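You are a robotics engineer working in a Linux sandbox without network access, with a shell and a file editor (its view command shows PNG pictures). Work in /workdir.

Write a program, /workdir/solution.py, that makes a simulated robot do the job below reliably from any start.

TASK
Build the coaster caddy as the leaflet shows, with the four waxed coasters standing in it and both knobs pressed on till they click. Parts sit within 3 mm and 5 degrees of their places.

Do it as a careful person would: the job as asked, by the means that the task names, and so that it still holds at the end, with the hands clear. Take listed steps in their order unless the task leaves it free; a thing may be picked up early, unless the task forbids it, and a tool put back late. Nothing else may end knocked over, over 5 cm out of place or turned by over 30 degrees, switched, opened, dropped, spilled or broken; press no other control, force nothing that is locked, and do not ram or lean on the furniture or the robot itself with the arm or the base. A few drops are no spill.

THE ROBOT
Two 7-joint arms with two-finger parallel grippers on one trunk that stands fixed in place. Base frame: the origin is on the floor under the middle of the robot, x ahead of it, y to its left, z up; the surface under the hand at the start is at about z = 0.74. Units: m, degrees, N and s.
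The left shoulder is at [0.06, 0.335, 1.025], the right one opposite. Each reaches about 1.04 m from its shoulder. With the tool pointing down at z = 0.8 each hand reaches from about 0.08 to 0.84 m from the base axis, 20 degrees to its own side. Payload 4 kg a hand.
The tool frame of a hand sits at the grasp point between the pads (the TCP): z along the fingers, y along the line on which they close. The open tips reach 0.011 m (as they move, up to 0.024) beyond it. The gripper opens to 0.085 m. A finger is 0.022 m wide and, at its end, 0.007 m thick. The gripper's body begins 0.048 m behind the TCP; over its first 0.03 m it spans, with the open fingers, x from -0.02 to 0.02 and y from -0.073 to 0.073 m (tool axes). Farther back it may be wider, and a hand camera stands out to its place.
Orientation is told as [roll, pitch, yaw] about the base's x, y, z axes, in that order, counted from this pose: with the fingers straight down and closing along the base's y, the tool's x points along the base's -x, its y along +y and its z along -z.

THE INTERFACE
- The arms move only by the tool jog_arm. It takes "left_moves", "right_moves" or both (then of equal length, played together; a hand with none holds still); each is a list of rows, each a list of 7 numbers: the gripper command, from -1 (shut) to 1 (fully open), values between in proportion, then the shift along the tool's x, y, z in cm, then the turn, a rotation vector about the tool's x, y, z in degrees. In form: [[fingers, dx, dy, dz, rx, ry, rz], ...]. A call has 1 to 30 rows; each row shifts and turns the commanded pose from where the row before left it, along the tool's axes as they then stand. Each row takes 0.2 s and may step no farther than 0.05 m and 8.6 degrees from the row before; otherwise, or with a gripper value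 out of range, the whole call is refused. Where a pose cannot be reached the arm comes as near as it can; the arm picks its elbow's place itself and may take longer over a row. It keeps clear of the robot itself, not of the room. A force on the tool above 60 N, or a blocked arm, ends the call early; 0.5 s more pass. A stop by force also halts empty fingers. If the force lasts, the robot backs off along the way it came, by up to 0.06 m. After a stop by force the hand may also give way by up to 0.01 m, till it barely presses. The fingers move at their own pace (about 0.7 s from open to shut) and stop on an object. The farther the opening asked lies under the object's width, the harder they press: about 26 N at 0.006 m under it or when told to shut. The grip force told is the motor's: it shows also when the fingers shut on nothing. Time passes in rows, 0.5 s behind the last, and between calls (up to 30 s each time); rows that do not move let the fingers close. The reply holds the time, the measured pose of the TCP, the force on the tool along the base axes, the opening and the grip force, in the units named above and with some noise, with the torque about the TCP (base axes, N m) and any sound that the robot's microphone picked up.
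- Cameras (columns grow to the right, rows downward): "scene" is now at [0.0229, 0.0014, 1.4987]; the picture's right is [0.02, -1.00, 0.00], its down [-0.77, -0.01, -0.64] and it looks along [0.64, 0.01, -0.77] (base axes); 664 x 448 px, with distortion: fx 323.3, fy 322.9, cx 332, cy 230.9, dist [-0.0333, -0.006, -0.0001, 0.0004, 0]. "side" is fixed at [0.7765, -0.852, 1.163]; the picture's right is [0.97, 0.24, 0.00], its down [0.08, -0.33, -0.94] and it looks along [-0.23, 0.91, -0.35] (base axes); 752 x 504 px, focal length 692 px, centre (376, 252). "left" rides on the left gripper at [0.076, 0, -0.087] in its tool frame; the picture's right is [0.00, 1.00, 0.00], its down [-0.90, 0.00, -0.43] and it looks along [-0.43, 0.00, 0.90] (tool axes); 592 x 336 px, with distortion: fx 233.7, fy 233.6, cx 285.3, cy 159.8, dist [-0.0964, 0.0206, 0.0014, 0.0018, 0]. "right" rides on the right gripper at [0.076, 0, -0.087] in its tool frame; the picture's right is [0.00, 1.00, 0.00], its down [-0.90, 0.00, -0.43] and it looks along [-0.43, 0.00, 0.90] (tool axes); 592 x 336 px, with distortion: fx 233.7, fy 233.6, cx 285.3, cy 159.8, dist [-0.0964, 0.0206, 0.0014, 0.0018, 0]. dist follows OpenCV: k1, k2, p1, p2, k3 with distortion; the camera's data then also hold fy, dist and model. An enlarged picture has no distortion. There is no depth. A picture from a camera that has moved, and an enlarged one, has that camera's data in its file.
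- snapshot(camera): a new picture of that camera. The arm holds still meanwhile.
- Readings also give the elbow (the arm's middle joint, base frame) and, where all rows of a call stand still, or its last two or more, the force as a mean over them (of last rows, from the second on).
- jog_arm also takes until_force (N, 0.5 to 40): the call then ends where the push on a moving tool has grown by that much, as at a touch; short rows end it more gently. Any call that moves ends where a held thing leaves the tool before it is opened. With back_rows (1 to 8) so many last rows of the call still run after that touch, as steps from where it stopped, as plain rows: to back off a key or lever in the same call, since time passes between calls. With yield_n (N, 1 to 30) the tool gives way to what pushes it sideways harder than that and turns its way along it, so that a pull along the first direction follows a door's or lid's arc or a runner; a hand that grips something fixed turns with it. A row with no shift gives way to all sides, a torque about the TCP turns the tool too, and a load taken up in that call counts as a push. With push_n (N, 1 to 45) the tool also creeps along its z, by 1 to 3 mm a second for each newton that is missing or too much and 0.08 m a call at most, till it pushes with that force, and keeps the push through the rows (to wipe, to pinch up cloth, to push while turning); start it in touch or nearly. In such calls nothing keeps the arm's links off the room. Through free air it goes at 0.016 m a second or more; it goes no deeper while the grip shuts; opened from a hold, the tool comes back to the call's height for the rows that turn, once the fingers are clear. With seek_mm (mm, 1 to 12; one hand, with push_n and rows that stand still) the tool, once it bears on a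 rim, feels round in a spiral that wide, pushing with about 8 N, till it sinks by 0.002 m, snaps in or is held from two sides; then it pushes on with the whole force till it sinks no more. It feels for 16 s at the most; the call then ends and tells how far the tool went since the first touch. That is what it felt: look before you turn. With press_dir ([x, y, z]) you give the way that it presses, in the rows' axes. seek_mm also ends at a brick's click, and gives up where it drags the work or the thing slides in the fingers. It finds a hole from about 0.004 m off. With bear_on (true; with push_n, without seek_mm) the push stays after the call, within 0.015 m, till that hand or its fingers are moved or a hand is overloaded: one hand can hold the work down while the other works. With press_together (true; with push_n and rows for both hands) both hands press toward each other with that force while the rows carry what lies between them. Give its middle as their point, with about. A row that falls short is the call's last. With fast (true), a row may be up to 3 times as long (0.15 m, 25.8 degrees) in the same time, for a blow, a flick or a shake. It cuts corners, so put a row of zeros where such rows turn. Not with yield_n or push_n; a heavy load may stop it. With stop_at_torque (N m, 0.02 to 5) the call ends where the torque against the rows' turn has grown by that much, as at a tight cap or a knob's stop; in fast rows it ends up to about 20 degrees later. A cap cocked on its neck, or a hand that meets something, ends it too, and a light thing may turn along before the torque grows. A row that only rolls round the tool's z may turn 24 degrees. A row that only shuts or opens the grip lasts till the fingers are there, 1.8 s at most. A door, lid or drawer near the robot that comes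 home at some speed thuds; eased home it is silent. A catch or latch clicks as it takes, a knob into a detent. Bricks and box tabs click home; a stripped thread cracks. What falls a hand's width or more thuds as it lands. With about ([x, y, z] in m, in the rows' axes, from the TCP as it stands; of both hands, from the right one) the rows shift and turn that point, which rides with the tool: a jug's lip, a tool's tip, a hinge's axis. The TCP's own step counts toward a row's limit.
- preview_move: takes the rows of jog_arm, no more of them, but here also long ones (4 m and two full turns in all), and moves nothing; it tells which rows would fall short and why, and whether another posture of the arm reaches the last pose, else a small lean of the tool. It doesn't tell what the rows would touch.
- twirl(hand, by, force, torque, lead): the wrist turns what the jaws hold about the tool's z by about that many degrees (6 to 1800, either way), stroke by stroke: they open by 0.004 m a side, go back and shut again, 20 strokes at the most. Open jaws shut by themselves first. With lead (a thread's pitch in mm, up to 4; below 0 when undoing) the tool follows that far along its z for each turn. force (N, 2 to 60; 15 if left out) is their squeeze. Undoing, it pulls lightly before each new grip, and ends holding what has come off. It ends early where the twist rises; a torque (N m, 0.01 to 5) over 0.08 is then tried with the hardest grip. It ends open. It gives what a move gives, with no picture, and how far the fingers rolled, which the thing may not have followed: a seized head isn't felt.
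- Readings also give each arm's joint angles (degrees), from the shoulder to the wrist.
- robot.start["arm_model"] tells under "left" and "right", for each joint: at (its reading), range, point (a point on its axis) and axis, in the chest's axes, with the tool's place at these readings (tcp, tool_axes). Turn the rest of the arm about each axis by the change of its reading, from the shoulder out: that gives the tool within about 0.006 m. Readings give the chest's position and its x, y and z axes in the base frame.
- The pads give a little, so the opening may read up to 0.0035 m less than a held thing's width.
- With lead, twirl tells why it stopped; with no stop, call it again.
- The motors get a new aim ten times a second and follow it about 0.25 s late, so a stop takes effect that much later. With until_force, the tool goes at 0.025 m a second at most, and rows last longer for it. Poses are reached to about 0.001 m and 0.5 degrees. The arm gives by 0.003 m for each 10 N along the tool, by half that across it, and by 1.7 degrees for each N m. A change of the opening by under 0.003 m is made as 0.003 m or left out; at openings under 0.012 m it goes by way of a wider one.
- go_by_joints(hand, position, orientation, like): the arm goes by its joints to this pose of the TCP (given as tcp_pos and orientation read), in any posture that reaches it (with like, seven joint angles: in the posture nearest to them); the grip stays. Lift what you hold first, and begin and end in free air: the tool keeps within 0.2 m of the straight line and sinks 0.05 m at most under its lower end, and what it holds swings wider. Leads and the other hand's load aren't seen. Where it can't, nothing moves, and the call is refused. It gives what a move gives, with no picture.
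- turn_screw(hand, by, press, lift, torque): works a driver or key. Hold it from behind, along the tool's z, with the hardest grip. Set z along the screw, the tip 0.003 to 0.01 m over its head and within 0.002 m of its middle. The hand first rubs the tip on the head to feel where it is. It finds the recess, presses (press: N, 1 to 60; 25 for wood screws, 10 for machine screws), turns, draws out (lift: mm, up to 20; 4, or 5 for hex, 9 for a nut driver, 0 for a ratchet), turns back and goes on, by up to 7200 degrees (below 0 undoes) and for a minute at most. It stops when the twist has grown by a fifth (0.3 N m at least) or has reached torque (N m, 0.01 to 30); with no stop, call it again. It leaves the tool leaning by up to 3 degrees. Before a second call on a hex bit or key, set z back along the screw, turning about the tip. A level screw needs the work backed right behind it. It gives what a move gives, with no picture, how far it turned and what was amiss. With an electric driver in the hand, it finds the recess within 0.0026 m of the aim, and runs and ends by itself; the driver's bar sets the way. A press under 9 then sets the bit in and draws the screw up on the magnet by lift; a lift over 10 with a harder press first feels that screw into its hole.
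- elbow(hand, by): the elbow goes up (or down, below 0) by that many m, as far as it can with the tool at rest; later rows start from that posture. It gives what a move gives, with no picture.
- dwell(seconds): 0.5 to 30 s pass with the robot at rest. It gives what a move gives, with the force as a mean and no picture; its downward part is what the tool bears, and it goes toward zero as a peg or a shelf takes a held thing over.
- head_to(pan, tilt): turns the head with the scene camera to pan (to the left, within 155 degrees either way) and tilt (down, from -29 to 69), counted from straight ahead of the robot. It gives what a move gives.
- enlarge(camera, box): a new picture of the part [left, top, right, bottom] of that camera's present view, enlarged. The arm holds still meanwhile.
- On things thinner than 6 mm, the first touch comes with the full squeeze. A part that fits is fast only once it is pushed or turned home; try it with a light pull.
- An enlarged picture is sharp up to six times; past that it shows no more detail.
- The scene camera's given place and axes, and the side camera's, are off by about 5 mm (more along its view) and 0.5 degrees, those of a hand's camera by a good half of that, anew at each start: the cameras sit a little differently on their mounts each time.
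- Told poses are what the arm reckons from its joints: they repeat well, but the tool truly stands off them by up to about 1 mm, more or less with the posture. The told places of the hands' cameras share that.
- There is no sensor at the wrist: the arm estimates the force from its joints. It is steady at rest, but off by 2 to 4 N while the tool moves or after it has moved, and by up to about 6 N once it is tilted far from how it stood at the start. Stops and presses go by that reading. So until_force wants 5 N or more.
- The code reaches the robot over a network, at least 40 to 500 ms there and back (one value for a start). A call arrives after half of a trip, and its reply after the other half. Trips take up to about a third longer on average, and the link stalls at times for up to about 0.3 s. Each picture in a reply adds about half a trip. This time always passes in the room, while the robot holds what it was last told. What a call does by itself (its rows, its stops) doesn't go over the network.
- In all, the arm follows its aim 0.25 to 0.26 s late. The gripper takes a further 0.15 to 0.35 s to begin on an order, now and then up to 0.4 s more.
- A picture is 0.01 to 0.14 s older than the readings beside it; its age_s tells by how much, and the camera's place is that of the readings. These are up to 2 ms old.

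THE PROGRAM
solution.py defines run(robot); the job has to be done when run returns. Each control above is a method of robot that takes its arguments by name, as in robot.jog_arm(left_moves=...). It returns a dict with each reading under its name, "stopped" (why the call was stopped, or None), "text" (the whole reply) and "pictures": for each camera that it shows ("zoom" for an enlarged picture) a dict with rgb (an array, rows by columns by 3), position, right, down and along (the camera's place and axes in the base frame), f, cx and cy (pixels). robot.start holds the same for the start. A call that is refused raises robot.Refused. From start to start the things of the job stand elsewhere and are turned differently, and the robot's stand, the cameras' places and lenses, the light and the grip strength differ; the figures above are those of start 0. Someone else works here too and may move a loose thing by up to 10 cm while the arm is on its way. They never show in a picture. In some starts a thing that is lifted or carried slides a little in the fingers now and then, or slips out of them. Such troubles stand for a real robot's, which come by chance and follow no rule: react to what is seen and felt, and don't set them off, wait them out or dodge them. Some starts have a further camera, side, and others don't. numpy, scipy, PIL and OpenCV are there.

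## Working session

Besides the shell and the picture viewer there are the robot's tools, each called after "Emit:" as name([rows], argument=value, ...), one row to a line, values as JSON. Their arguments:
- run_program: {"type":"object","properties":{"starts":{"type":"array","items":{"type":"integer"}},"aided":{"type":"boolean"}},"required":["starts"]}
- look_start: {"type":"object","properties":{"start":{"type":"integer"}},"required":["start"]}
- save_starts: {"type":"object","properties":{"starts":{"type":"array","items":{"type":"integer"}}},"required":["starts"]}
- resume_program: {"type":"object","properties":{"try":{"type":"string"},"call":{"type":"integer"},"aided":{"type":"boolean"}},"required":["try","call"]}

Start 0 reads:
clock: 0.0
left_tcp_pos: [0.4324, 0.1563, 1.0744]
left_orientation: [0.0, 0.0, 0.0]
left_force: [0.0, 0.0, 0.0]
left_moment: [0.0, 0.0, 0.0]
left_gripper_width: 0.0851
left_grip_force: 0.1
left_joint angles: [3.4, 16.1, -28.9, 84.5, 7.8, 81.4, 147.4]
left_elbow: [0.1741, 0.3291, 1.43]
right_tcp_pos: [0.5145, -0.1744, 1.0431]
right_orientation: [0.0, -0.1, 0.0]
right_force: [0.0, 0.0, 0.0]
right_moment: [0.0, 0.0, 0.0]
right_gripper_width: 0.0851
right_grip_force: 0.1
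right_joint angles: [-5.7, 29.4, -41.5, 75.3, 19.2, 82.1, 145.3]
right_elbow: [0.2611, -0.357, 1.3932]
chest position: [-0.0001, 0.0001, 1.0248]
chest axes: [[1.0, 0.0, 0.0], [0.0, 1.0, 0.0], [0.0, 0.0, 1.0]]
head pan, tilt: [1.0, 50.4]
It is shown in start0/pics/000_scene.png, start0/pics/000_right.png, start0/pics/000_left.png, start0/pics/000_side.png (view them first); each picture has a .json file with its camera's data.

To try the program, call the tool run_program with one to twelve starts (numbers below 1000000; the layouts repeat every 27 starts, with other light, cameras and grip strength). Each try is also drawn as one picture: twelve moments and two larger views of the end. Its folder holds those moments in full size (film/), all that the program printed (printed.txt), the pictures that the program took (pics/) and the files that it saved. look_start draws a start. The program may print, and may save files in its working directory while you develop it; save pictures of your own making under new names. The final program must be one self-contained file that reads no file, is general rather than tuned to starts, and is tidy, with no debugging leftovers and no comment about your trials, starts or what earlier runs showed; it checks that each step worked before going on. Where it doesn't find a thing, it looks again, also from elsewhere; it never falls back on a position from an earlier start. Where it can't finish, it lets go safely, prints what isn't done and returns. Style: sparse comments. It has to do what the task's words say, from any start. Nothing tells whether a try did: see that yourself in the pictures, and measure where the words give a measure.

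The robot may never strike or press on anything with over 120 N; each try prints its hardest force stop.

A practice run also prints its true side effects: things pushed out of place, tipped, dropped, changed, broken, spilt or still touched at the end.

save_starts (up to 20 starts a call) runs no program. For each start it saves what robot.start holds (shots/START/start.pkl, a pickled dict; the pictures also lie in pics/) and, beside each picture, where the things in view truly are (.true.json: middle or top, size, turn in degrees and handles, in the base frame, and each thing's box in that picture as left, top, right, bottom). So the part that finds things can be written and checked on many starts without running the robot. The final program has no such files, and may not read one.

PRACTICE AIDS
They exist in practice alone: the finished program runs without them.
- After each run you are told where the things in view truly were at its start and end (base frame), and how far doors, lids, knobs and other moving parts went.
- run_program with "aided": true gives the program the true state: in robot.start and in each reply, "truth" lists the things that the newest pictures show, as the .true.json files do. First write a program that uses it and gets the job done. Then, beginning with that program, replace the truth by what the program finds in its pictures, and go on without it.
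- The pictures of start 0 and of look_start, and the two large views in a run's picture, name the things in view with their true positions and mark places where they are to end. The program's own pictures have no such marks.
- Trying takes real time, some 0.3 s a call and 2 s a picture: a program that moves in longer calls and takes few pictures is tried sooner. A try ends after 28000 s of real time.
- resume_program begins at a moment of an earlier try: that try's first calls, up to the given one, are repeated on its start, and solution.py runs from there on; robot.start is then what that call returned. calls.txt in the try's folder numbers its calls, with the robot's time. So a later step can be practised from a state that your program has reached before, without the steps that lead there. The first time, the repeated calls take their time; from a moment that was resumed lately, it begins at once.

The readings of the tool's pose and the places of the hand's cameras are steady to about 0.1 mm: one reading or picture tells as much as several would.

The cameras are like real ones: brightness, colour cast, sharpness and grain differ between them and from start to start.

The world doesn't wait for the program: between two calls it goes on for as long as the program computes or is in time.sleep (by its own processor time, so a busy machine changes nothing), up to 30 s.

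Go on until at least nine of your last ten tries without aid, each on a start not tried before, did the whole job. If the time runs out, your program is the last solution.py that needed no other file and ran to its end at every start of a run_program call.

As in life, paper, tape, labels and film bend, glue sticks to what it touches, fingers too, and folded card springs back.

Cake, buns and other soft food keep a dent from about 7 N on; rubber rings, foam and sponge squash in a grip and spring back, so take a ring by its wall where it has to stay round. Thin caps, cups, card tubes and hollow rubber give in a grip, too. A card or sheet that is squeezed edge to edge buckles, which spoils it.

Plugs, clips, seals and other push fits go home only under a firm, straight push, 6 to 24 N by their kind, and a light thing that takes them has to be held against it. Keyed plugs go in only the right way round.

```bash
cd /workdir; ls -laR . | head -50; for f in start0/pics/*.json; do echo $f; cat $f; echo; done; nproc; python3 -V
```

```text
.:
total 16
drwxr-xr-x  4 agent agent 4096 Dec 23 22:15 .
drwxr-xr-x 22 root  root  4096 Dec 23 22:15 ..
drwxr-xr-x  2 agent agent 4096 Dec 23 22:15 pics
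drwxr-xr-x  3 agent agent 4096 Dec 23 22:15 start0

./pics:
total 8
drwxr-xr-x 2 agent agent 4096 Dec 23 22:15 .
drwxr-xr-x 4 agent agent 4096 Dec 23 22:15 ..

./start0:
total 12
drwxr-xr-x 3 agent agent 4096 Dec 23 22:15 .
drwxr-xr-x 4 agent agent 4096 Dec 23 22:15 ..
drwxr-xr-x 2 agent agent 4096 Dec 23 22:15 pics

./start0/pics:
total 1572
drwxr-xr-x 2 agent agent   4096 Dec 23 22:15 .
drwxr-xr-x 3 agent agent   4096 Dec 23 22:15 ..
-rw-r--r-- 1 agent agent    270 Jan  1  1970 000_left.json
-rw-r--r-- 1 agent agent 255383 Jan  1  1970 000_left.png
-rw-r--r-- 1 agent agent    262 Jan  1  1970 000_right.json
-rw-r--r-- 1 agent agent 293095 Jan  1  1970 000_right.png
-rw-r--r-- 1 agent agent    277 Jan  1  1970 000_scene.json
-rw-r--r-- 1 agent agent 447009 Jan  1  1970 000_scene.png
-rw-r--r-- 1 agent agent    194 Jan  1  1970 000_side.json
-rw-r--r-- 1 agent agent 579931 Jan  1  1970 000_side.png
start0/pics/000_left.json
{"position": [0.3555, 0.1561, 1.161], "right": [-0.0015, 1.0, -0.0006], "down": [0.903, 0.0017, 0.4295], "along": [0.4295, 0.0001, -0.903], "f": 233.7, "cx": 285.3, "cy": 159.8, "fy": 233.6, "dist": [-0.0964, 0.0206, 0.0014, 0.0018, 0], "model": "radial", "age_s": 0.12}
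start0/pics/000_right.json
{"position": [0.439, -0.1748, 1.1301], "right": [0.0, 1.0, 0.0002], "down": [0.9028, -0.0, 0.43], "along": [0.43, 0.0001, -0.9028], "f": 233.7, "cx": 285.3, "cy": 159.8, "fy": 233.6, "dist": [-0.0964, 0.0206, 0.0014, 0.0018, 0], "model": "radial", "age_s": 0.13}
start0/pics/000_scene.json
{"position": [0.0229, 0.0014, 1.4987], "right": [0.0179, -0.9998, 0.0], "down": [-0.7704, -0.0138, -0.6374], "along": [0.6373, 0.0114, -0.7706], "f": 323.3, "cx": 332.0, "cy": 230.9, "fy": 322.9, "dist": [-0.0333, -0.006, -0.0001, 0.0004, 0], "model": "radial", "age_s": 0.107}
start0/pics/000_side.json
{"position": [0.7765, -0.852, 1.163], "right": [0.9697, 0.2444, 0.0], "down": [0.0844, -0.3349, -0.9385], "along": [-0.2293, 0.91, -0.3453], "f": 692.4, "cx": 376.0, "cy": 252.0, "age_s": 0.132}
2
Python 3.13.15
```

View /workdir/start0/pics/000_scene.png

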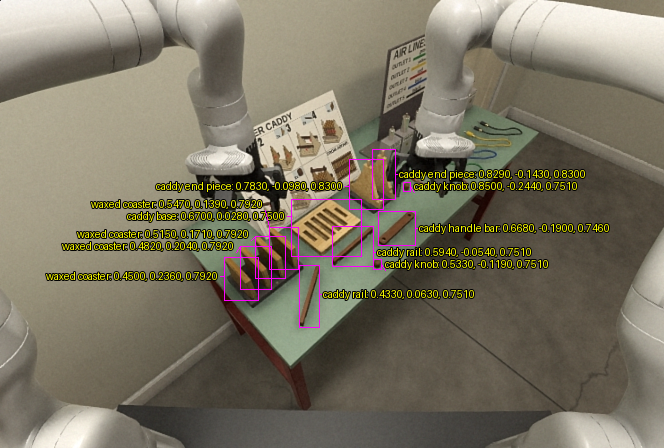

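View /workdir/start0/pics/000_right.png

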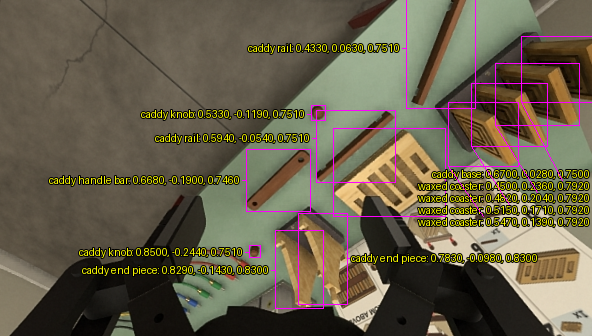

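View /workdir/start0/pics/000_left.png

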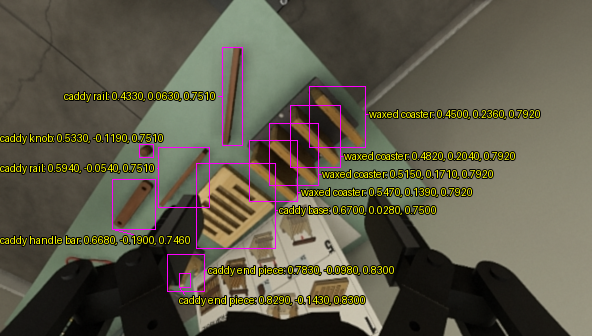

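View /workdir/start0/pics/000_side.png

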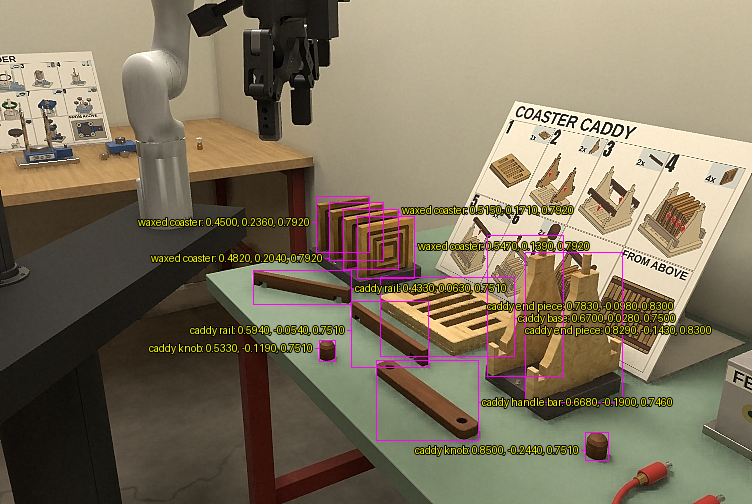

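Emit:
save_starts(starts=[0,1,2,3,4,5,6,7,8,9,10,11,12,13,14,15,16,17,18,19])

```text
shots/0: start.pkl, pics/000_scene.true.json, pics/000_right.true.json, pics/000_left.true.json, pics/000_side.true.json
shots/1: start.pkl, pics/000_scene.true.json, pics/000_right.true.json, pics/000_left.true.json, pics/000_side.true.json
shots/2: start.pkl, pics/000_scene.true.json, pics/000_right.true.json, pics/000_left.true.json, pics/000_side.true.json
shots/3: start.pkl, pics/000_scene.true.json, pics/000_right.true.json, pics/000_left.true.json, pics/000_side.true.json
shots/4: start.pkl, pics/000_scene.true.json, pics/000_right.true.json, pics/000_left.true.json, pics/000_side.true.json
shots/5: start.pkl, pics/000_scene.true.json, pics/000_right.true.json, pics/000_left.true.json, pics/000_side.true.json
shots/6: start.pkl, pics/000_scene.true.json, pics/000_right.true.json, pics/000_left.true.json, pics/000_side.true.json
shots/7: start.pkl, pics/000_scene.true.json, pics/000_right.true.json, pics/000_left.true.json, pics/000_side.true.json
shots/8: start.pkl, pics/000_scene.true.json, pics/000_right.true.json, pics/000_left.true.json, pics/000_side.true.json
shots/9: start.pkl, pics/000_scene.true.json, pics/000_right.true.json, pics/000_left.true.json, pics/000_side.true.json
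shots/10: start.pkl, pics/000_scene.true.json, pics/000_right.true.json, pics/000_left.true.json, pics/000_side.true.json
shots/11: start.pkl, pics/000_scene.true.json, pics/000_right.true.json, pics/000_left.true.json, pics/000_side.true.json
shots/12: start.pkl, pics/000_scene.true.json, pics/000_right.true.json, pics/000_left.true.json, pics/000_side.true.json
shots/13: start.pkl, pics/000_scene.true.json, pics/000_right.true.json, pics/000_left.true.json, pics/000_side.true.json
shots/14: start.pkl, pics/000_scene.true.json, pics/000_right.true.json, pics/000_left.true.json, pics/000_side.true.json
shots/15: start.pkl, pics/000_scene.true.json, pics/000_right.true.json, pics/000_left.true.json, pics/000_side.true.json
shots/16: start.pkl, pics/000_scene.true.json, pics/000_right.true.json, pics/000_left.true.json, pics/000_side.true.json
shots/17: start.pkl, pics/000_scene.true.json, pics/000_right.true.json, pics/000_left.true.json, pics/000_side.true.json
shots/18: start.pkl, pics/000_scene.true.json, pics/000_right.true.json, pics/000_left.true.json, pics/000_side.true.json
shots/19: start.pkl, pics/000_scene.true.json, pics/000_right.true.json, pics/000_left.true.json, pics/000_side.true.json
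```

Emit:
save_starts(starts=[20,21,22,23,24,25,26])

```text
shots/20: start.pkl, pics/000_scene.true.json, pics/000_right.true.json, pics/000_left.true.json, pics/000_side.true.json
shots/21: start.pkl, pics/000_scene.true.json, pics/000_right.true.json, pics/000_left.true.json, pics/000_side.true.json
shots/22: start.pkl, pics/000_scene.true.json, pics/000_right.true.json, pics/000_left.true.json, pics/000_side.true.json
shots/23: start.pkl, pics/000_scene.true.json, pics/000_right.true.json, pics/000_left.true.json, pics/000_side.true.json
shots/24: start.pkl, pics/000_scene.true.json, pics/000_right.true.json, pics/000_left.true.json, pics/000_side.true.json
shots/25: start.pkl, pics/000_scene.true.json, pics/000_right.true.json, pics/000_left.true.json, pics/000_side.true.json
shots/26: start.pkl, pics/000_scene.true.json, pics/000_right.true.json, pics/000_left.true.json, pics/000_side.true.json
```

```bash
cd /workdir; ls shots/0/pics; cat shots/0/pics/000_scene.true.json; echo; python3 -c "
import pickle
d=pickle.load(open('shots/0/start.pkl','rb'))
for k,v in d.items():
    if k=='pictures':
        for c,p in v.items(): print(c,{a:(b.shape if a=='rgb' else b) for a,b in p.items()})
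    else: print(k,':',v)
"
```

```text
000_left.json
000_left.png
000_left.true.json
000_right.json
000_right.png
000_right.true.json
000_scene.json
000_scene.png
000_scene.true.json
000_side.json
000_side.png
000_side.true.json
{"time_s": 0.0, "things": [{"name": "caddy base", "centre": [0.67, 0.028, 0.75], "size": [0.172, 0.136, 0.02], "yaw": -44.0, "tilt": 0, "foot_top_z": [0.74, 0.76], "box": [291, 199, 361, 256]}, {"name": "waxed coaster", "centre": [0.45, 0.236, 0.792], "size": [0.095, 0.095, 0.015], "yaw": 45.0, "tilt": 90, "foot_top_z": [0.745, 0.84], "box": [224, 257, 258, 300]}, {"name": "waxed coaster", "centre": [0.482, 0.204, 0.792], "size": [0.095, 0.095, 0.015], "yaw": 45.0, "tilt": 90, "foot_top_z": [0.745, 0.84], "box": [240, 246, 271, 289]}, {"name": "waxed coaster", "centre": [0.515, 0.171, 0.792], "size": [0.095, 0.095, 0.015], "yaw": 45.0, "tilt": 90, "foot_top_z": [0.745, 0.84], "box": [255, 236, 285, 278]}, {"name": "waxed coaster", "centre": [0.547, 0.139, 0.792], "size": [0.095, 0.095, 0.015], "yaw": 45.0, "tilt": 90, "foot_top_z": [0.745, 0.84], "box": [269, 227, 298, 269]}, {"name": "caddy end piece", "centre": [0.783, -0.098, 0.83], "size": [0.012, 0.134, 0.168], "yaw": -45.0, "tilt": 0, "foot_top_z": [0.746, 0.914], "box": [349, 159, 383, 209]}, {"name": "caddy rail", "centre": [0.433, 0.063, 0.751], "size": [0.168, 0.01, 0.022], "yaw": -12.0, "tilt": 0, "foot_top_z": [0.74, 0.762], "box": [299, 265, 319, 327]}, {"name": "caddy end piece", "centre": [0.829, -0.143, 0.83], "size": [0.012, 0.134, 0.168], "yaw": -45.0, "tilt": 0, "foot_top_z": [0.746, 0.914], "box": [372, 149, 395, 199]}, {"name": "caddy rail", "centre": [0.594, -0.054, 0.751], "size": [0.168, 0.01, 0.022], "yaw": 137.0, "tilt": 0, "foot_top_z": [0.74, 0.762], "box": [332, 226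, 373, 266]}, {"name": "caddy handle bar", "centre": [0.668, -0.19, 0.746], "size": [0.164, 0.026, 0.012], "yaw": -43.0, "tilt": 0, "foot_top_z": [0.74, 0.752], "box": [378, 211, 415, 245]}, {"name": "caddy knob", "centre": [0.85, -0.244, 0.751], "size": [0.02, 0.02, 0.022], "yaw": 105.0, "tilt": 0, "foot_top_z": [0.74, 0.762], "box": [403, 182, 410, 191]}, {"name": "caddy knob", "centre": [0.533, -0.119, 0.751], "size": [0.02, 0.02, 0.022], "yaw": 132.0, "tilt": 0, "foot_top_z": [0.74, 0.762], "box": [373, 259, 381, 269]}]}
stopped : None
text : clock: 0.0
left_tcp_pos: [0.4324, 0.1563, 1.0744]
left_orientation: [0.0, 0.0, 0.0]
left_force: [0.0, 0.0, 0.0]
left_moment: [0.0, 0.0, 0.0]
left_gripper_width: 0.0851
left_grip_force: 0.1
left_joint angles: [3.4, 16.1, -28.9, 84.5, 7.8, 81.4, 147.4]
left_elbow: [0.1741, 0.3291, 1.43]
right_tcp_pos: [0.5145, -0.1744, 1.0431]
right_orientation: [0.0, -0.1, 0.0]
right_force: [0.0, 0.0, 0.0]
right_moment: [0.0, 0.0, 0.0]
right_gripper_width: 0.0851
right_grip_force: 0.1
right_joint angles: [-5.7, 29.4, -41.5, 75.3, 19.2, 82.1, 145.3]
right_elbow: [0.2611, -0.357, 1.3932]
chest position: [-0.0001, 0.0001, 1.0248]
chest axes: [[1.0, 0.0, 0.0], [0.0, 1.0, 0.0], [0.0, 0.0, 1.0]]
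head pan, tilt: [1.0, 50.4]
clock : 0.0
left_tcp_pos : [0.4324, 0.1563, 1.0744]
left_orientation : [0.0, 0.0, 0.0]
left_force : [0.0, 0.0, 0.0]
left_moment : [0.0, 0.0, 0.0]
left_gripper_width : 0.0851
left_grip_force : 0.1
left_joint angles : [3.4, 16.1, -28.9, 84.5, 7.8, 81.4, 147.4]
left_elbow : [0.1741, 0.3291, 1.43]
right_tcp_pos : [0.5145, -0.1744, 1.0431]
right_orientation : [0.0, -0.1, 0.0]
right_force : [0.0, 0.0, 0.0]
right_moment : [0.0, 0.0, 0.0]
right_gripper_width : 0.0851
right_grip_force : 0.1
right_joint angles : [-5.7, 29.4, -41.5, 75.3, 19.2, 82.1, 145.3]
right_elbow : [0.2611, -0.357, 1.3932]
chest position : [-0.0001, 0.0001, 1.0248]
chest axes : [[1.0, 0.0, 0.0], [0.0, 1.0, 0.0], [0.0, 0.0, 1.0]]
head pan, tilt : [1.0, 50.4]
scene {'position': array([2.2900e-02, 1.4000e-03, 1.4987e+00]), 'right': array([ 0.0179, -0.9998,  0.    ]), 'down': array([-0.7704, -0.0138, -0.6374]), 'along': array([ 0.6373,  0.0114, -0.7706]), 'f': 323.3, 'cx': 332.0, 'cy': 230.9, 'fy': 322.9, 'dist': array([-0.0333, -0.006 , -0.0001,  0.0004,  0.    ]), 'model': 'radial', 'age_s': 0.107, 'rgb': (448, 664, 3)}
right {'position': array([ 0.439 , -0.1748,  1.1301]), 'right': array([0.e+00, 1.e+00, 2.e-04]), 'down': array([ 0.9028, -0.    ,  0.43  ]), 'along': array([ 4.300e-01,  1.000e-04, -9.028e-01]), 'f': 233.7, 'cx': 285.3, 'cy': 159.8, 'fy': 233.6, 'dist': array([-0.0964,  0.0206,  0.0014,  0.0018,  0.    ]), 'model': 'radial', 'age_s': 0.13, 'rgb': (336, 592, 3)}
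left {'position': array([0.3555, 0.1561, 1.161 ]), 'right': array([-1.5e-03,  1.0e+00, -6.0e-04]), 'down': array([0.903 , 0.0017, 0.4295]), 'along': array([ 4.295e-01,  1.000e-04, -9.030e-01]), 'f': 233.7, 'cx': 285.3, 'cy': 159.8, 'fy': 233.6, 'dist': array([-0.0964,  0.0206,  0.0014,  0.0018,  0.    ]), 'model': 'radial', 'age_s': 0.12, 'rgb': (336, 592, 3)}
side {'position': array([ 0.7765, -0.852 ,  1.163 ]), 'right': array([0.9697, 0.2444, 0.    ]), 'down': array([ 0.0844, -0.3349, -0.9385]), 'along': array([-0.2293,  0.91  , -0.3453]), 'f': 692.4, 'cx': 376.0, 'cy': 252.0, 'age_s': 0.132, 'rgb': (504, 752, 3)}
arm_model : {'left': {'at': [3.42, 16.09, -28.93, 84.46, 7.82, 81.42, 147.42], 'range': [[-175.0, 175.0], [-126.0, 126.0], [-175.0, 175.0], [2.0, 145.0], [-175.0, 175.0], [-117.0, 117.0], [-175.0, 175.0]], 'point': [[0.06, 0.33, -0.1284], [0.0603, 0.3354, 0.0], [0.1189, 0.3382, 0.2021], [0.1738, 0.3294, 0.4051], [0.3443, 0.2131, 0.375], [0.4325, 0.1565, 0.3592], [0.4325, 0.1564, 0.1917]], 'axis': [[0.0, 0.0, -1.0], [0.0597, 0.9982, 0.0], [0.2767, -0.0165, 0.9608], [0.5162, 0.8459, -0.1341], [0.8334, -0.5322, -0.1488], [0.5383, 0.8428, 0.0005], [0.0006, 0.0002, -1.0]], 'slides': [False, False, False, False, False, False, False], 'tcp': [0.4326, 0.1564, 0.0497], 'tool_axes': [[-1.0, -0.0003, -0.0006], [-0.0003, 1.0, 0.0002], [0.0006, 0.0002, -1.0]]}, 'right': {'at': [-5.7, 29.45, -41.52, 75.34, 19.21, 82.14, 145.32], 'range': [[-175.0, 175.0], [-126.0, 126.0], [-175.0, 175.0], [2.0, 145.0], [-175.0, 175.0], [-117.0, 117.0], [-175.0, 175.0]], 'point': [[0.06, -0.33, -0.1284], [0.0595, -0.3353, 0.0], [0.1617, -0.352, 0.1832], [0.2615, -0.3571, 0.3685], [0.4282, -0.2346, 0.3423], [0.5144, -0.1748, 0.3279], [0.5145, -0.1746, 0.1604]], 'axis': [[0.0, 0.0, 1.0], [0.0993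, 0.9951, 0.0], [-0.4892, 0.0488, -0.8708], [-0.5, 0.8024, 0.3259], [-0.8152, -0.5631, 0.1358], [-0.5684, 0.8228, -0.0001], [-0.0009, -0.0005, 1.0]], 'slides': [False, False, False, False, False, False, False], 'tcp': [0.5146, -0.1745, 0.0184], 'tool_axes': [[-1.0, 0.0008, -0.0009], [0.0008, 1.0, 0.0005], [0.0009, 0.0005, -1.0]]}}
```

Emit:
look_start(start=1)

```text
clock: 0.0
left_tcp_pos: [0.4155, 0.1966, 1.078]
left_orientation: [0.0, 0.0, 0.0]
left_force: [0.0, 0.0, 0.0]
left_moment: [0.0, 0.0, 0.0]
left_gripper_width: 0.0852
left_grip_force: 0.0
left_joint angles: [-27.0, 20.1, -65.9, 88.6, 18.4, 83.3, 140.2]
left_elbow: [0.18, 0.401, 1.4222]
right_tcp_pos: [0.4921, -0.2302, 0.9868]
right_orientation: [0.0, 0.0, 0.1]
right_force: [0.0, 0.0, 0.0]
right_moment: [0.0, 0.0, 0.0]
right_gripper_width: 0.0852
right_grip_force: 0.0
right_joint angles: [-22.1, 31.5, -55.4, 89.9, 26.8, 72.8, 142.6]
right_elbow: [0.257, -0.418, 1.386]
chest position: [-0.0, 0.0001, 1.0249]
chest axes: [[1.0, 0.0004, 0.0], [-0.0004, 1.0, 0.0], [0.0, 0.0, 1.0]]
head pan, tilt: [-3.8, 58.5]
pictures: runs/003_start1/pics/000_scene.png, runs/003_start1/pics/000_right.png, runs/003_start1/pics/000_left.png, runs/003_start1/pics/000_side.png
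```

View /workdir/runs/003_start1/pics/000_side.png

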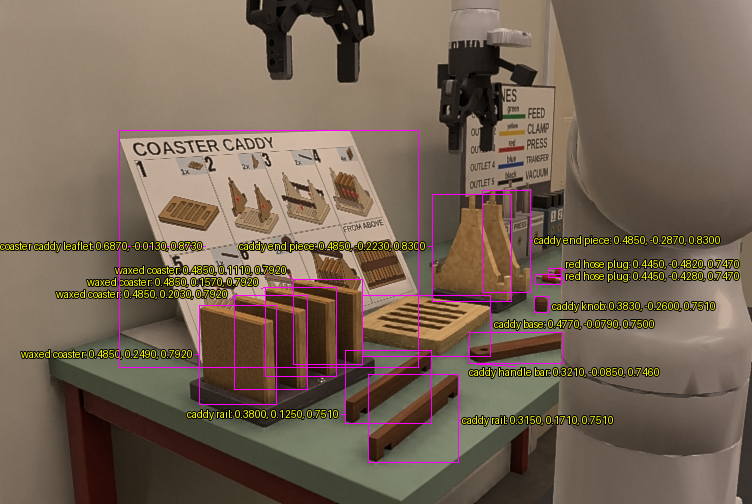

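```bash
cd /workdir; mkdir -p tmp; python3 -c "
from PIL import Image, ImageDraw
import os
for part in range(3):
    W=Image.new('RGB',(664*3,448*3))
    for i in range(9):
        s=part*9+i
        im=Image.open(f'shots/{s}/pics/000_scene.png').convert('RGB')
        ImageDraw.Draw(im).text((5,5),str(s),fill=(255,0,0))
        W.paste(im,((i%3)*664,(i//3)*448))
    W.save(f'tmp/scenes{part}.png')
"
python3 - <<'E'
import json,glob
for s in range(27):
    T={}
    for c in ['scene','left','right','side']:
        for t in json.load(open(f'/workdir/shots/{s}/pics/000_{c}.true.json'))['things']:
            T[(t['name'],tuple(t['centre']))]=t
    print('---',s,len(T))
    L=[]
    for k,t in sorted(T.items()):
        L.append(f"{t['name'].replace('caddy ','').replace('waxed ','')[:4]}({t['centre'][0]:.2f},{t['centre'][1]:.2f},{t['yaw']:.0f})")
    print(' '.join(L))
    print(set((t['name'][6:10],tuple(t['size']),t['tilt'],t['centre'][2]) for t in T.values()) if s<3 else '')
E
```

```text
--- 0 12
base(0.67,0.03,-44) end (0.78,-0.10,-45) end (0.83,-0.14,-45) hand(0.67,-0.19,-43) knob(0.53,-0.12,132) knob(0.85,-0.24,105) rail(0.43,0.06,-12) rail(0.59,-0.05,137) coas(0.45,0.24,45) coas(0.48,0.20,45) coas(0.52,0.17,45) coas(0.55,0.14,45)
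{('rail', (0.168, 0.01, 0.022), 0, 0.751), ('base', (0.172, 0.136, 0.02), 0, 0.75), ('end ', (0.012, 0.134, 0.168), 0, 0.83), ('knob', (0.02, 0.02, 0.022), 0, 0.751), ('hand', (0.164, 0.026, 0.012), 0, 0.746), ('coas', (0.095, 0.095, 0.015), 90, 0.792)}
--- 1 16Traceback (most recent call last):
  File "<stdin>", line 10, in <module>
KeyError: 'yaw'
```

```bash
cd /workdir; python3 - <<'E'
import json,glob
others=set()
for s in range(27):
    T={}
    for c in ['scene','left','right','side']:
        for t in json.load(open(f'/workdir/shots/{s}/pics/000_{c}.true.json'))['things']:
            T[(t['name'],tuple(t.get('centre',t.get('top',[0,0,0]))))]=t
    L=[]
    for k,t in sorted(T.items()):
        if not (t['name'].startswith('caddy') or t['name'].startswith('waxed')):
            others.add(t['name']); 
            if 'leaflet' in t['name']: L.append(f"leaf({k[1][0]:.2f},{k[1][1]:.2f})")
            continue
        L.append(f"{t['name'].replace('caddy ','').replace('waxed ','')[:4]}({t['centre'][0]:.2f},{t['centre'][1]:.2f},{t.get('yaw',999):.0f})")
    print(s,' '.join(L), set(t['foot_top_z'][0] for t in T.values() if 'base' in t['name']))
print(others)
E
```

```text
0 base(0.67,0.03,-44) end (0.78,-0.10,-45) end (0.83,-0.14,-45) hand(0.67,-0.19,-43) knob(0.53,-0.12,132) knob(0.85,-0.24,105) rail(0.43,0.06,-12) rail(0.59,-0.05,137) coas(0.45,0.24,45) coas(0.48,0.20,45) coas(0.52,0.17,45) coas(0.55,0.14,45) {0.74}
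1 base(0.48,-0.08,97) end (0.48,-0.29,-90) end (0.48,-0.22,-90) hand(0.32,-0.09,62) knob(0.38,-0.26,174) knob(0.50,-0.40,93) rail(0.32,0.17,-84) rail(0.38,0.12,97) leaf(0.69,-0.01) coas(0.48,0.11,0) coas(0.48,0.16,0) coas(0.48,0.20,0) coas(0.48,0.25,0) {0.74}
2 base(0.65,0.03,131) end (0.78,-0.10,-45) end (0.83,-0.14,-45) hand(0.61,-0.14,-71) knob(0.74,-0.09,158) knob(0.89,-0.06,-170) rail(0.43,-0.03,-39) rail(0.48,-0.00,-55) leaf(0.77,0.20) coas(0.45,0.24,45) coas(0.48,0.20,45) coas(0.52,0.17,45) coas(0.55,0.14,45) {0.74}
3 base(0.53,-0.04,-169) end (0.54,-0.24,-90) end (0.54,-0.17,-90) hand(0.39,-0.10,91) knob(0.36,0.07,94) knob(0.43,-0.28,85) rail(0.38,0.21,-82) rail(0.44,0.17,-76) leaf(0.74,-0.01) coas(0.54,0.16,0) coas(0.54,0.21,0) coas(0.54,0.25,0) coas(0.54,0.30,0) {0.74}
4 base(0.53,-0.09,90) end (0.54,-0.29,-90) end (0.54,-0.22,-90) hand(0.39,-0.09,-105) knob(0.38,-0.20,13) knob(0.50,0.05,51) rail(0.35,0.12,-108) rail(0.42,0.18,-90) leaf(0.72,-0.03) coas(0.54,0.11,0) coas(0.54,0.16,0) coas(0.54,0.20,0) coas(0.54,0.25,0) {0.74}
5 base(0.43,-0.18,-90) end (0.43,-0.39,-90) end (0.43,-0.32,-90) hand(0.30,-0.13,-83) knob(0.33,-0.27,63) knob(0.47,-0.45,112) rail(0.24,0.07,-90) rail(0.30,0.10,84) leaf(0.63,-0.09) coas(0.43,0.01,0) coas(0.43,0.06,0) coas(0.43,0.10,0) coas(0.43,0.15,0) {0.74}
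6 base(0.51,0.03,177) end (0.54,-0.24,-90) end (0.54,-0.17,-90) hand(0.40,-0.26,-65) knob(0.48,-0.11,128) knob(0.59,-0.32,1) rail(0.37,0.02,-73) rail(0.39,0.21,103) leaf(0.73,0.08) coas(0.54,0.16,0) coas(0.54,0.21,0) coas(0.54,0.25,0) coas(0.54,0.30,0) {0.74}
7 base(0.46,-0.09,81) end (0.48,-0.34,-90) end (0.48,-0.27,-90) hand(0.31,-0.16,-103) knob(0.37,-0.29,72) knob(0.41,-0.22,-170) rail(0.30,0.09,-102) rail(0.37,0.11,-106) leaf(0.68,-0.08) coas(0.48,0.06,0) coas(0.48,0.11,0) coas(0.48,0.15,0) coas(0.48,0.20,0) {0.74}
8 base(0.40,-0.17,-65) end (0.43,-0.39,-90) end (0.43,-0.32,-90) hand(0.25,-0.44,93) knob(0.32,-0.37,-129) knob(0.46,-0.48,130) rail(0.26,0.03,-84) rail(0.31,0.04,77) coas(0.43,0.01,0) coas(0.43,0.06,0) coas(0.43,0.10,0) coas(0.43,0.15,0) {0.74}
9 base(0.53,-0.10,18) end (0.54,-0.34,-90) end (0.54,-0.27,-90) hand(0.38,-0.12,-90) knob(0.47,-0.40,156) knob(0.67,-0.36,61) rail(0.35,0.13,-93) rail(0.42,0.12,-71) leaf(0.75,-0.11) coas(0.54,0.06,0) coas(0.54,0.11,0) coas(0.54,0.15,0) coas(0.54,0.20,0) {0.74}
10 base(0.55,-0.02,-76) end (0.54,-0.24,-90) end (0.54,-0.17,-90) hand(0.40,0.01,-97) knob(0.40,-0.17,180) knob(0.44,-0.27,-180) rail(0.34,0.20,-84) rail(0.39,0.23,-89) leaf(0.75,0.02) coas(0.54,0.16,0) coas(0.54,0.21,0) coas(0.54,0.25,0) coas(0.54,0.30,0) {0.74}
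11 base(0.53,0.03,-90) end (0.54,-0.24,-90) end (0.54,-0.17,-90) hand(0.39,-0.07,-61) knob(0.51,-0.31,37) knob(0.52,-0.11,-90) rail(0.37,0.14,-92) rail(0.42,0.20,-85) leaf(0.72,-0.01) coas(0.54,0.16,0) coas(0.54,0.21,0) coas(0.54,0.25,0) coas(0.54,0.30,0) {0.74}
12 base(0.43,-0.10,-88) end (0.43,-0.34,-90) end (0.43,-0.27,-90) hand(0.27,-0.13,-106) knob(0.28,-0.25,123) knob(0.42,-0.40,158) rail(0.27,0.11,-85) rail(0.32,0.07,85) leaf(0.64,-0.11) coas(0.43,0.06,0) coas(0.43,0.11,0) coas(0.43,0.15,0) coas(0.43,0.20,0) {0.74}
13 base(0.45,-0.13,-100) end (0.43,-0.34,-90) end (0.43,-0.27,-90) hand(0.29,-0.10,-90) knob(0.23,-0.08,-170) knob(0.30,-0.23,146) rail(0.27,0.12,-65) rail(0.34,0.06,-89) leaf(0.65,-0.06) coas(0.43,0.06,0) coas(0.43,0.11,0) coas(0.43,0.15,0) coas(0.43,0.20,0) {0.74}
14 base(0.63,-0.10,-100) end (0.64,-0.34,-90) end (0.64,-0.27,-90) hand(0.49,-0.15,100) knob(0.53,-0.27,-50) knob(0.75,-0.36,-60) rail(0.46,0.13,-85) rail(0.54,0.10,-93) leaf(0.84,-0.07) coas(0.64,0.06,0) coas(0.64,0.11,0) coas(0.64,0.15,0) coas(0.64,0.20,0) {0.74}
15 base(0.43,-0.21,6) end (0.43,-0.44,-90) end (0.43,-0.37,-90) hand(0.29,-0.34,-81) knob(0.25,-0.49,120) knob(0.45,-0.49,148) rail(0.26,0.02,-78) rail(0.32,0.04,-104) leaf(0.64,-0.19) coas(0.43,-0.04,0) coas(0.43,0.01,0) coas(0.43,0.05,0) coas(0.43,0.10,0) {0.74}
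16 base(0.45,-0.21,-97) end (0.48,-0.39,-90) end (0.48,-0.32,-90) hand(0.34,-0.15,-90) knob(0.30,-0.37,160) knob(0.35,-0.35,-164) rail(0.29,-0.09,96) rail(0.38,0.07,-73) leaf(0.68,-0.17) coas(0.48,0.01,0) coas(0.48,0.06,0) coas(0.48,0.10,0) coas(0.48,0.15,0) {0.74}
17 base(0.59,0.10,-48) end (0.71,-0.03,-45) end (0.76,-0.07,-45) hand(0.70,-0.17,142) knob(0.69,-0.23,40) knob(0.85,-0.02,-123) rail(0.35,0.10,128) rail(0.55,-0.04,-56) leaf(0.74,0.24) coas(0.38,0.31,45) coas(0.41,0.27,45) coas(0.44,0.24,45) coas(0.48,0.21,45) {0.74}
18 base(0.45,-0.14,-95) end (0.43,-0.34,-90) end (0.43,-0.27,-90) hand(0.30,-0.12,97) knob(0.30,-0.30,71) knob(0.56,-0.33,2) rail(0.26,0.12,-96) rail(0.33,0.06,-106) leaf(0.65,-0.04) coas(0.43,0.06,0) coas(0.43,0.11,0) coas(0.43,0.15,0) coas(0.43,0.20,0) {0.74}
19 base(0.65,0.01,-145) end (0.78,-0.10,-45) end (0.83,-0.14,-45) hand(0.59,-0.14,-27) knob(0.71,-0.21,-78) knob(0.84,-0.26,95) rail(0.39,0.05,-59) rail(0.44,0.11,-30) leaf(0.81,0.16) coas(0.45,0.24,45) coas(0.48,0.20,45) coas(0.52,0.17,45) coas(0.55,0.14,45) {0.74}
20 base(0.48,-0.09,-90) end (0.48,-0.34,-90) end (0.48,-0.27,-90) hand(0.36,-0.06,-92) knob(0.32,-0.30,-167) knob(0.55,-0.38,147) rail(0.29,0.04,82) rail(0.37,0.15,-76) leaf(0.68,-0.04) coas(0.48,0.06,0) coas(0.48,0.11,0) coas(0.48,0.15,0) coas(0.48,0.20,0) {0.74}
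21 base(0.38,-0.20,-124) end (0.43,-0.44,-90) end (0.43,-0.37,-90) hand(0.33,-0.50,171) knob(0.33,-0.35,126) knob(0.55,-0.49,132) rail(0.23,-0.02,-93) rail(0.31,0.02,-105) coas(0.43,-0.04,0) coas(0.43,0.01,0) coas(0.43,0.05,0) coas(0.43,0.10,0) {0.74}
22 base(0.68,-0.00,137) end (0.78,-0.10,-45) end (0.83,-0.14,-45) hand(0.58,-0.14,134) knob(0.58,-0.06,-6) knob(0.68,-0.21,37) rail(0.41,0.11,-48) rail(0.42,0.02,-49) leaf(0.82,0.14) coas(0.45,0.24,45) coas(0.48,0.20,45) coas(0.52,0.17,45) coas(0.55,0.14,45) {0.74}
23 base(0.46,-0.07,-2) end (0.48,-0.29,-90) end (0.48,-0.22,-90) hand(0.31,-0.09,76) knob(0.32,-0.26,-114) knob(0.49,-0.36,58) rail(0.31,0.10,-77) rail(0.38,0.18,-91) leaf(0.70,-0.03) coas(0.48,0.11,0) coas(0.48,0.16,0) coas(0.48,0.20,0) coas(0.48,0.25,0) {0.74}
24 base(0.43,-0.09,-90) end (0.43,-0.34,-90) end (0.43,-0.27,-90) hand(0.29,-0.08,-79) knob(0.30,-0.30,48) knob(0.30,-0.24,174) rail(0.27,0.10,-95) rail(0.32,0.14,-89) leaf(0.63,-0.08) coas(0.43,0.06,0) coas(0.43,0.11,0) coas(0.43,0.15,0) coas(0.43,0.20,0) {0.74}
25 base(0.53,-0.13,-84) end (0.54,-0.34,-90) end (0.54,-0.27,-90) hand(0.38,-0.07,-82) knob(0.40,-0.21,57) knob(0.43,-0.28,-114) rail(0.36,0.12,-74) rail(0.44,0.14,-93) leaf(0.73,-0.05) coas(0.54,0.06,0) coas(0.54,0.11,0) coas(0.54,0.15,0) coas(0.54,0.20,0) {0.74}
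26 base(0.44,-0.13,71) end (0.43,-0.34,-90) end (0.43,-0.27,-90) hand(0.32,-0.40,-4) knob(0.24,-0.16,3) knob(0.32,-0.26,-28) rail(0.25,0.08,99) rail(0.34,0.11,-95) leaf(0.64,-0.09) coas(0.43,0.06,0) coas(0.43,0.11,0) coas(0.43,0.15,0) coas(0.43,0.20,0) {0.74}
{'green hose plug', 'red trainer hose', 'red hose plug', 'coaster caddy leaflet'}
```

View /workdir/tmp/scenes0.png

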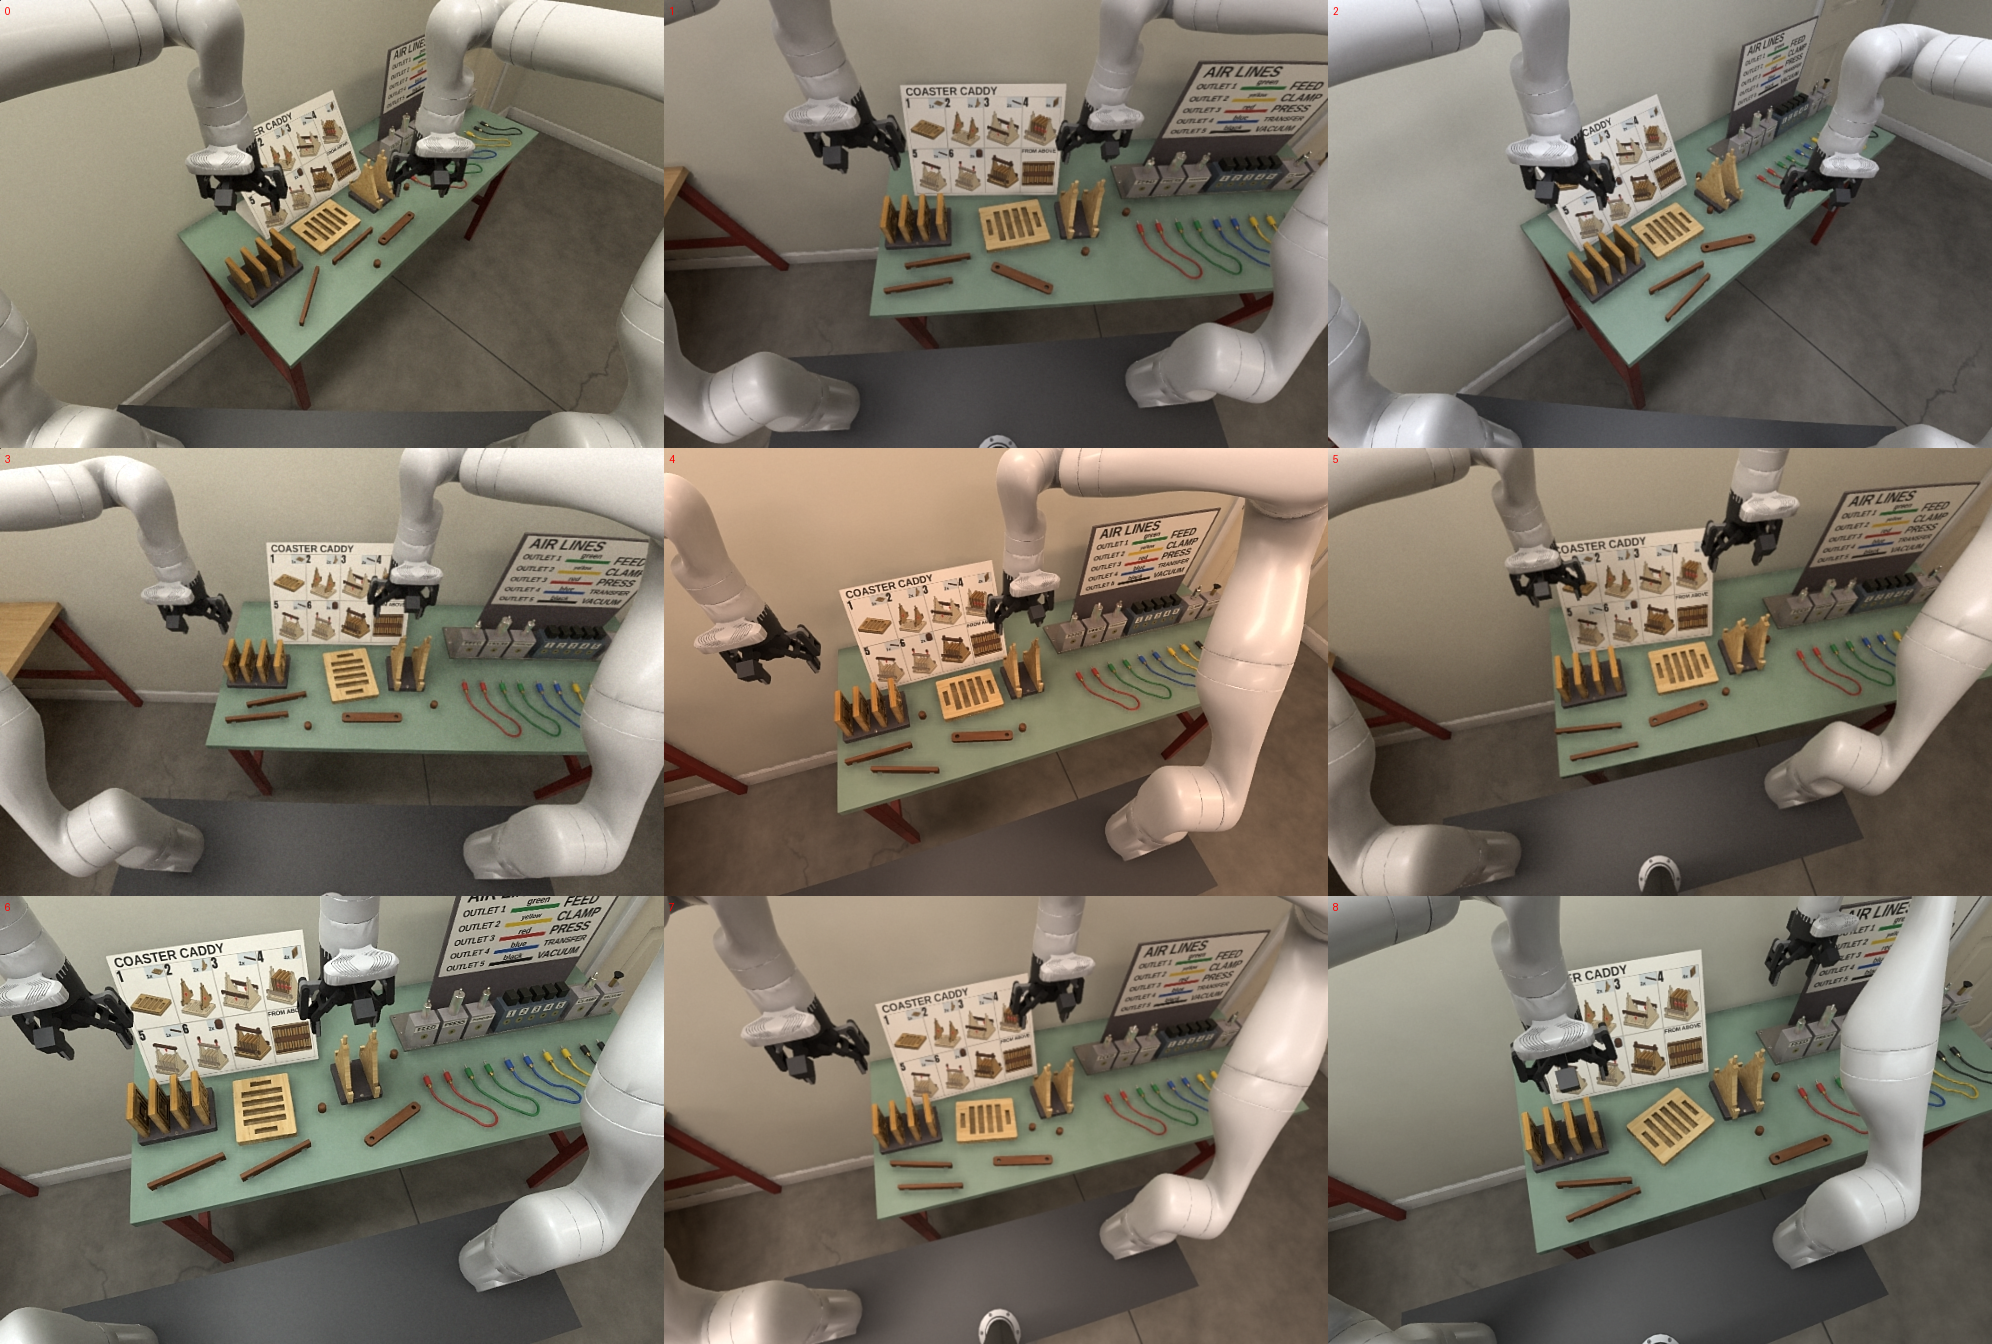

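```bash
cd /workdir; cat > solution.py <<'E'
import numpy as np
def run(robot):
    # side camera enlargements
    for box in ([120,125,270,245],[230,125,400,245],[140,220,300,345],[280,205,430,325],[420,180,560,320],[350,285,500,365],[335,340,475,470],[180,270,380,430],[455,285,575,375]):
        r=robot.enlarge(camera='side',box=box)
        print(r['text'][:200], r['pictures']['zoom']['rgb'].shape)
    for box in ([230,80,320,150],[310,80,410,150],[230,135,320,205],[310,135,410,205],[310,190,440,260]):
        r=robot.enlarge(camera='scene',box=box)
        print({k:v for k,v in r['pictures']['zoom'].items() if k!='rgb'}, r['pictures']['zoom']['rgb'].shape)
E
```

```text
(no output)
```

Emit:
run_program(starts=[1], aided=true)

```text
start 1: the program ran to its end; ended at 2 s after 14 calls; force stops 0; side effects: none; picture: runs/004_start1/film.png
truly, at the start (base frame, m): caddy base middle [0.477, -0.079, 0.75], turned 97.0 degrees; waxed coaster middle [0.485, 0.249, 0.792], turned 0.0 degrees; waxed coaster middle [0.485, 0.203, 0.792], turned 0.0 degrees; waxed coaster middle [0.485, 0.157, 0.792], turned 0.0 degrees; waxed coaster middle [0.485, 0.111, 0.792], turned 0.0 degrees; caddy end piece middle [0.485, -0.223, 0.83], turned -90.0 degrees; caddy rail middle [0.315, 0.171, 0.751], turned -84.0 degrees; caddy end piece middle [0.485, -0.287, 0.83], turned -90.0 degrees; caddy rail middle [0.38, 0.125, 0.751], turned 97.0 degrees; caddy handle bar middle [0.321, -0.085, 0.746], turned 62.0 degrees; caddy knob middle [0.499, -0.403, 0.751], turned 93.0 degrees; caddy knob middle [0.383, -0.26, 0.751], turned 174.0 degrees; red hose plug middle [0.445, -0.428, 0.747], turned -90.0 degrees; coaster caddy leaflet middle [0.687,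 -0.013, 0.873], turned -93.0 degrees; red hose plug middle [0.445, -0.482, 0.747], turned -90.0 degrees; red trainer hose middle [0.353, -0.493, 0.744]
truly, at the end (base frame, m): caddy base middle [0.477, -0.079, 0.75], turned 97.0 degrees; waxed coaster middle [0.485, 0.249, 0.792], turned 0.0 degrees; waxed coaster middle [0.485, 0.203, 0.792], turned 0.0 degrees; waxed coaster middle [0.485, 0.157, 0.792], turned 0.0 degrees; waxed coaster middle [0.485, 0.111, 0.792], turned 0.0 degrees; caddy end piece middle [0.485, -0.223, 0.83], turned -90.0 degrees; caddy rail middle [0.315, 0.171, 0.751], turned -84.0 degrees; caddy end piece middle [0.485, -0.287, 0.83], turned -90.0 degrees; caddy rail middle [0.38, 0.125, 0.751], turned 97.0 degrees; caddy handle bar middle [0.321, -0.085, 0.746], turned 62.0 degrees; caddy knob middle [0.499, -0.403, 0.751], turned 93.0 degrees; caddy knob middle [0.383, -0.26, 0.751], turned 174.0 degrees; red hose plug middle [0.445, -0.428, 0.747], turned -90.0 degrees; coaster caddy leaflet middle [0.687, -0.013, 0.873], turned -93.0 degrees; red hose plug middle [0.445, -0.482, 0.747], turned -90.0 degrees; red trainer hose middle [0.353, -0.493, 0.744]
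4.20 times; it has an f, cx and cy of its own (504, 752, 3)
4.20 times; it has an f, cx and cy of its own (504, 752, 3)
4.03 times; it has an f, cx and cy of its own (504, 752, 3)
4.20 times; it has an f, cx and cy of its own (504, 752, 3)
3.60 times; it has an f, cx and cy of its own (504, 752, 3)
5.01 times; it has an f, cx and cy of its own (504, 752, 3)
3.88 times; it has an f, cx and cy of its own (504, 752, 3)
3.15 times; it has an f, cx and cy of its own (504, 752, 3)
5.60 times; it has an f, cx and cy of its own (504, 752, 3)
{'position': array([ 0.0141, -0.0046,  1.4881]), 'right': array([-0.0663, -0.9978,  0.    ]), 'down': array([-0.8505,  0.0565, -0.5229]), 'along': array([ 0.5217, -0.0347, -0.8524]), 'f': 1980.8, 'cx': 691.2, 'cy': 953.3, 'age_s': 0.036} (447, 664, 3)
{'position': array([ 0.0141, -0.0046,  1.4881]), 'right': array([-0.0663, -0.9978,  0.    ]), 'down': array([-0.8505,  0.0565, -0.5229]), 'along': array([ 0.5217, -0.0347, -0.8524]), 'f': 1988.4, 'cx': 154.8, 'cy': 955.2, 'age_s': 0.042} (447, 664, 3)
{'position': array([ 0.0141, -0.0046,  1.4881]), 'right': array([-0.0663, -0.9978,  0.    ]), 'down': array([-0.8505,  0.0565, -0.5229]), 'along': array([ 0.5217, -0.0347, -0.8524]), 'f': 2006.3, 'cx': 694.1, 'cy': 610.5, 'age_s': 0.039} (447, 664, 3)
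{'position': array([ 0.0141, -0.0046,  1.4881]), 'right': array([-0.0663, -0.9978,  0.    ]), 'down': array([-0.8505,  0.0565, -0.5229]), 'along': array([ 0.5217, -0.0347, -0.8524]), 'f': 2011.5, 'cx': 153.9, 'cy': 611.0, 'age_s': 0.046} (447, 664, 3)
{'position': array([ 0.0141, -0.0046,  1.4881]), 'right': array([-0.0663, -0.9978,  0.    ]), 'down': array([-0.8505,  0.0565, -0.5229]), 'along': array([ 0.5217, -0.0347, -0.8524]), 'f': 1617.2, 'cx': 111.9, 'cy': 253.4, 'age_s': 0.032} (447, 664, 3)
```

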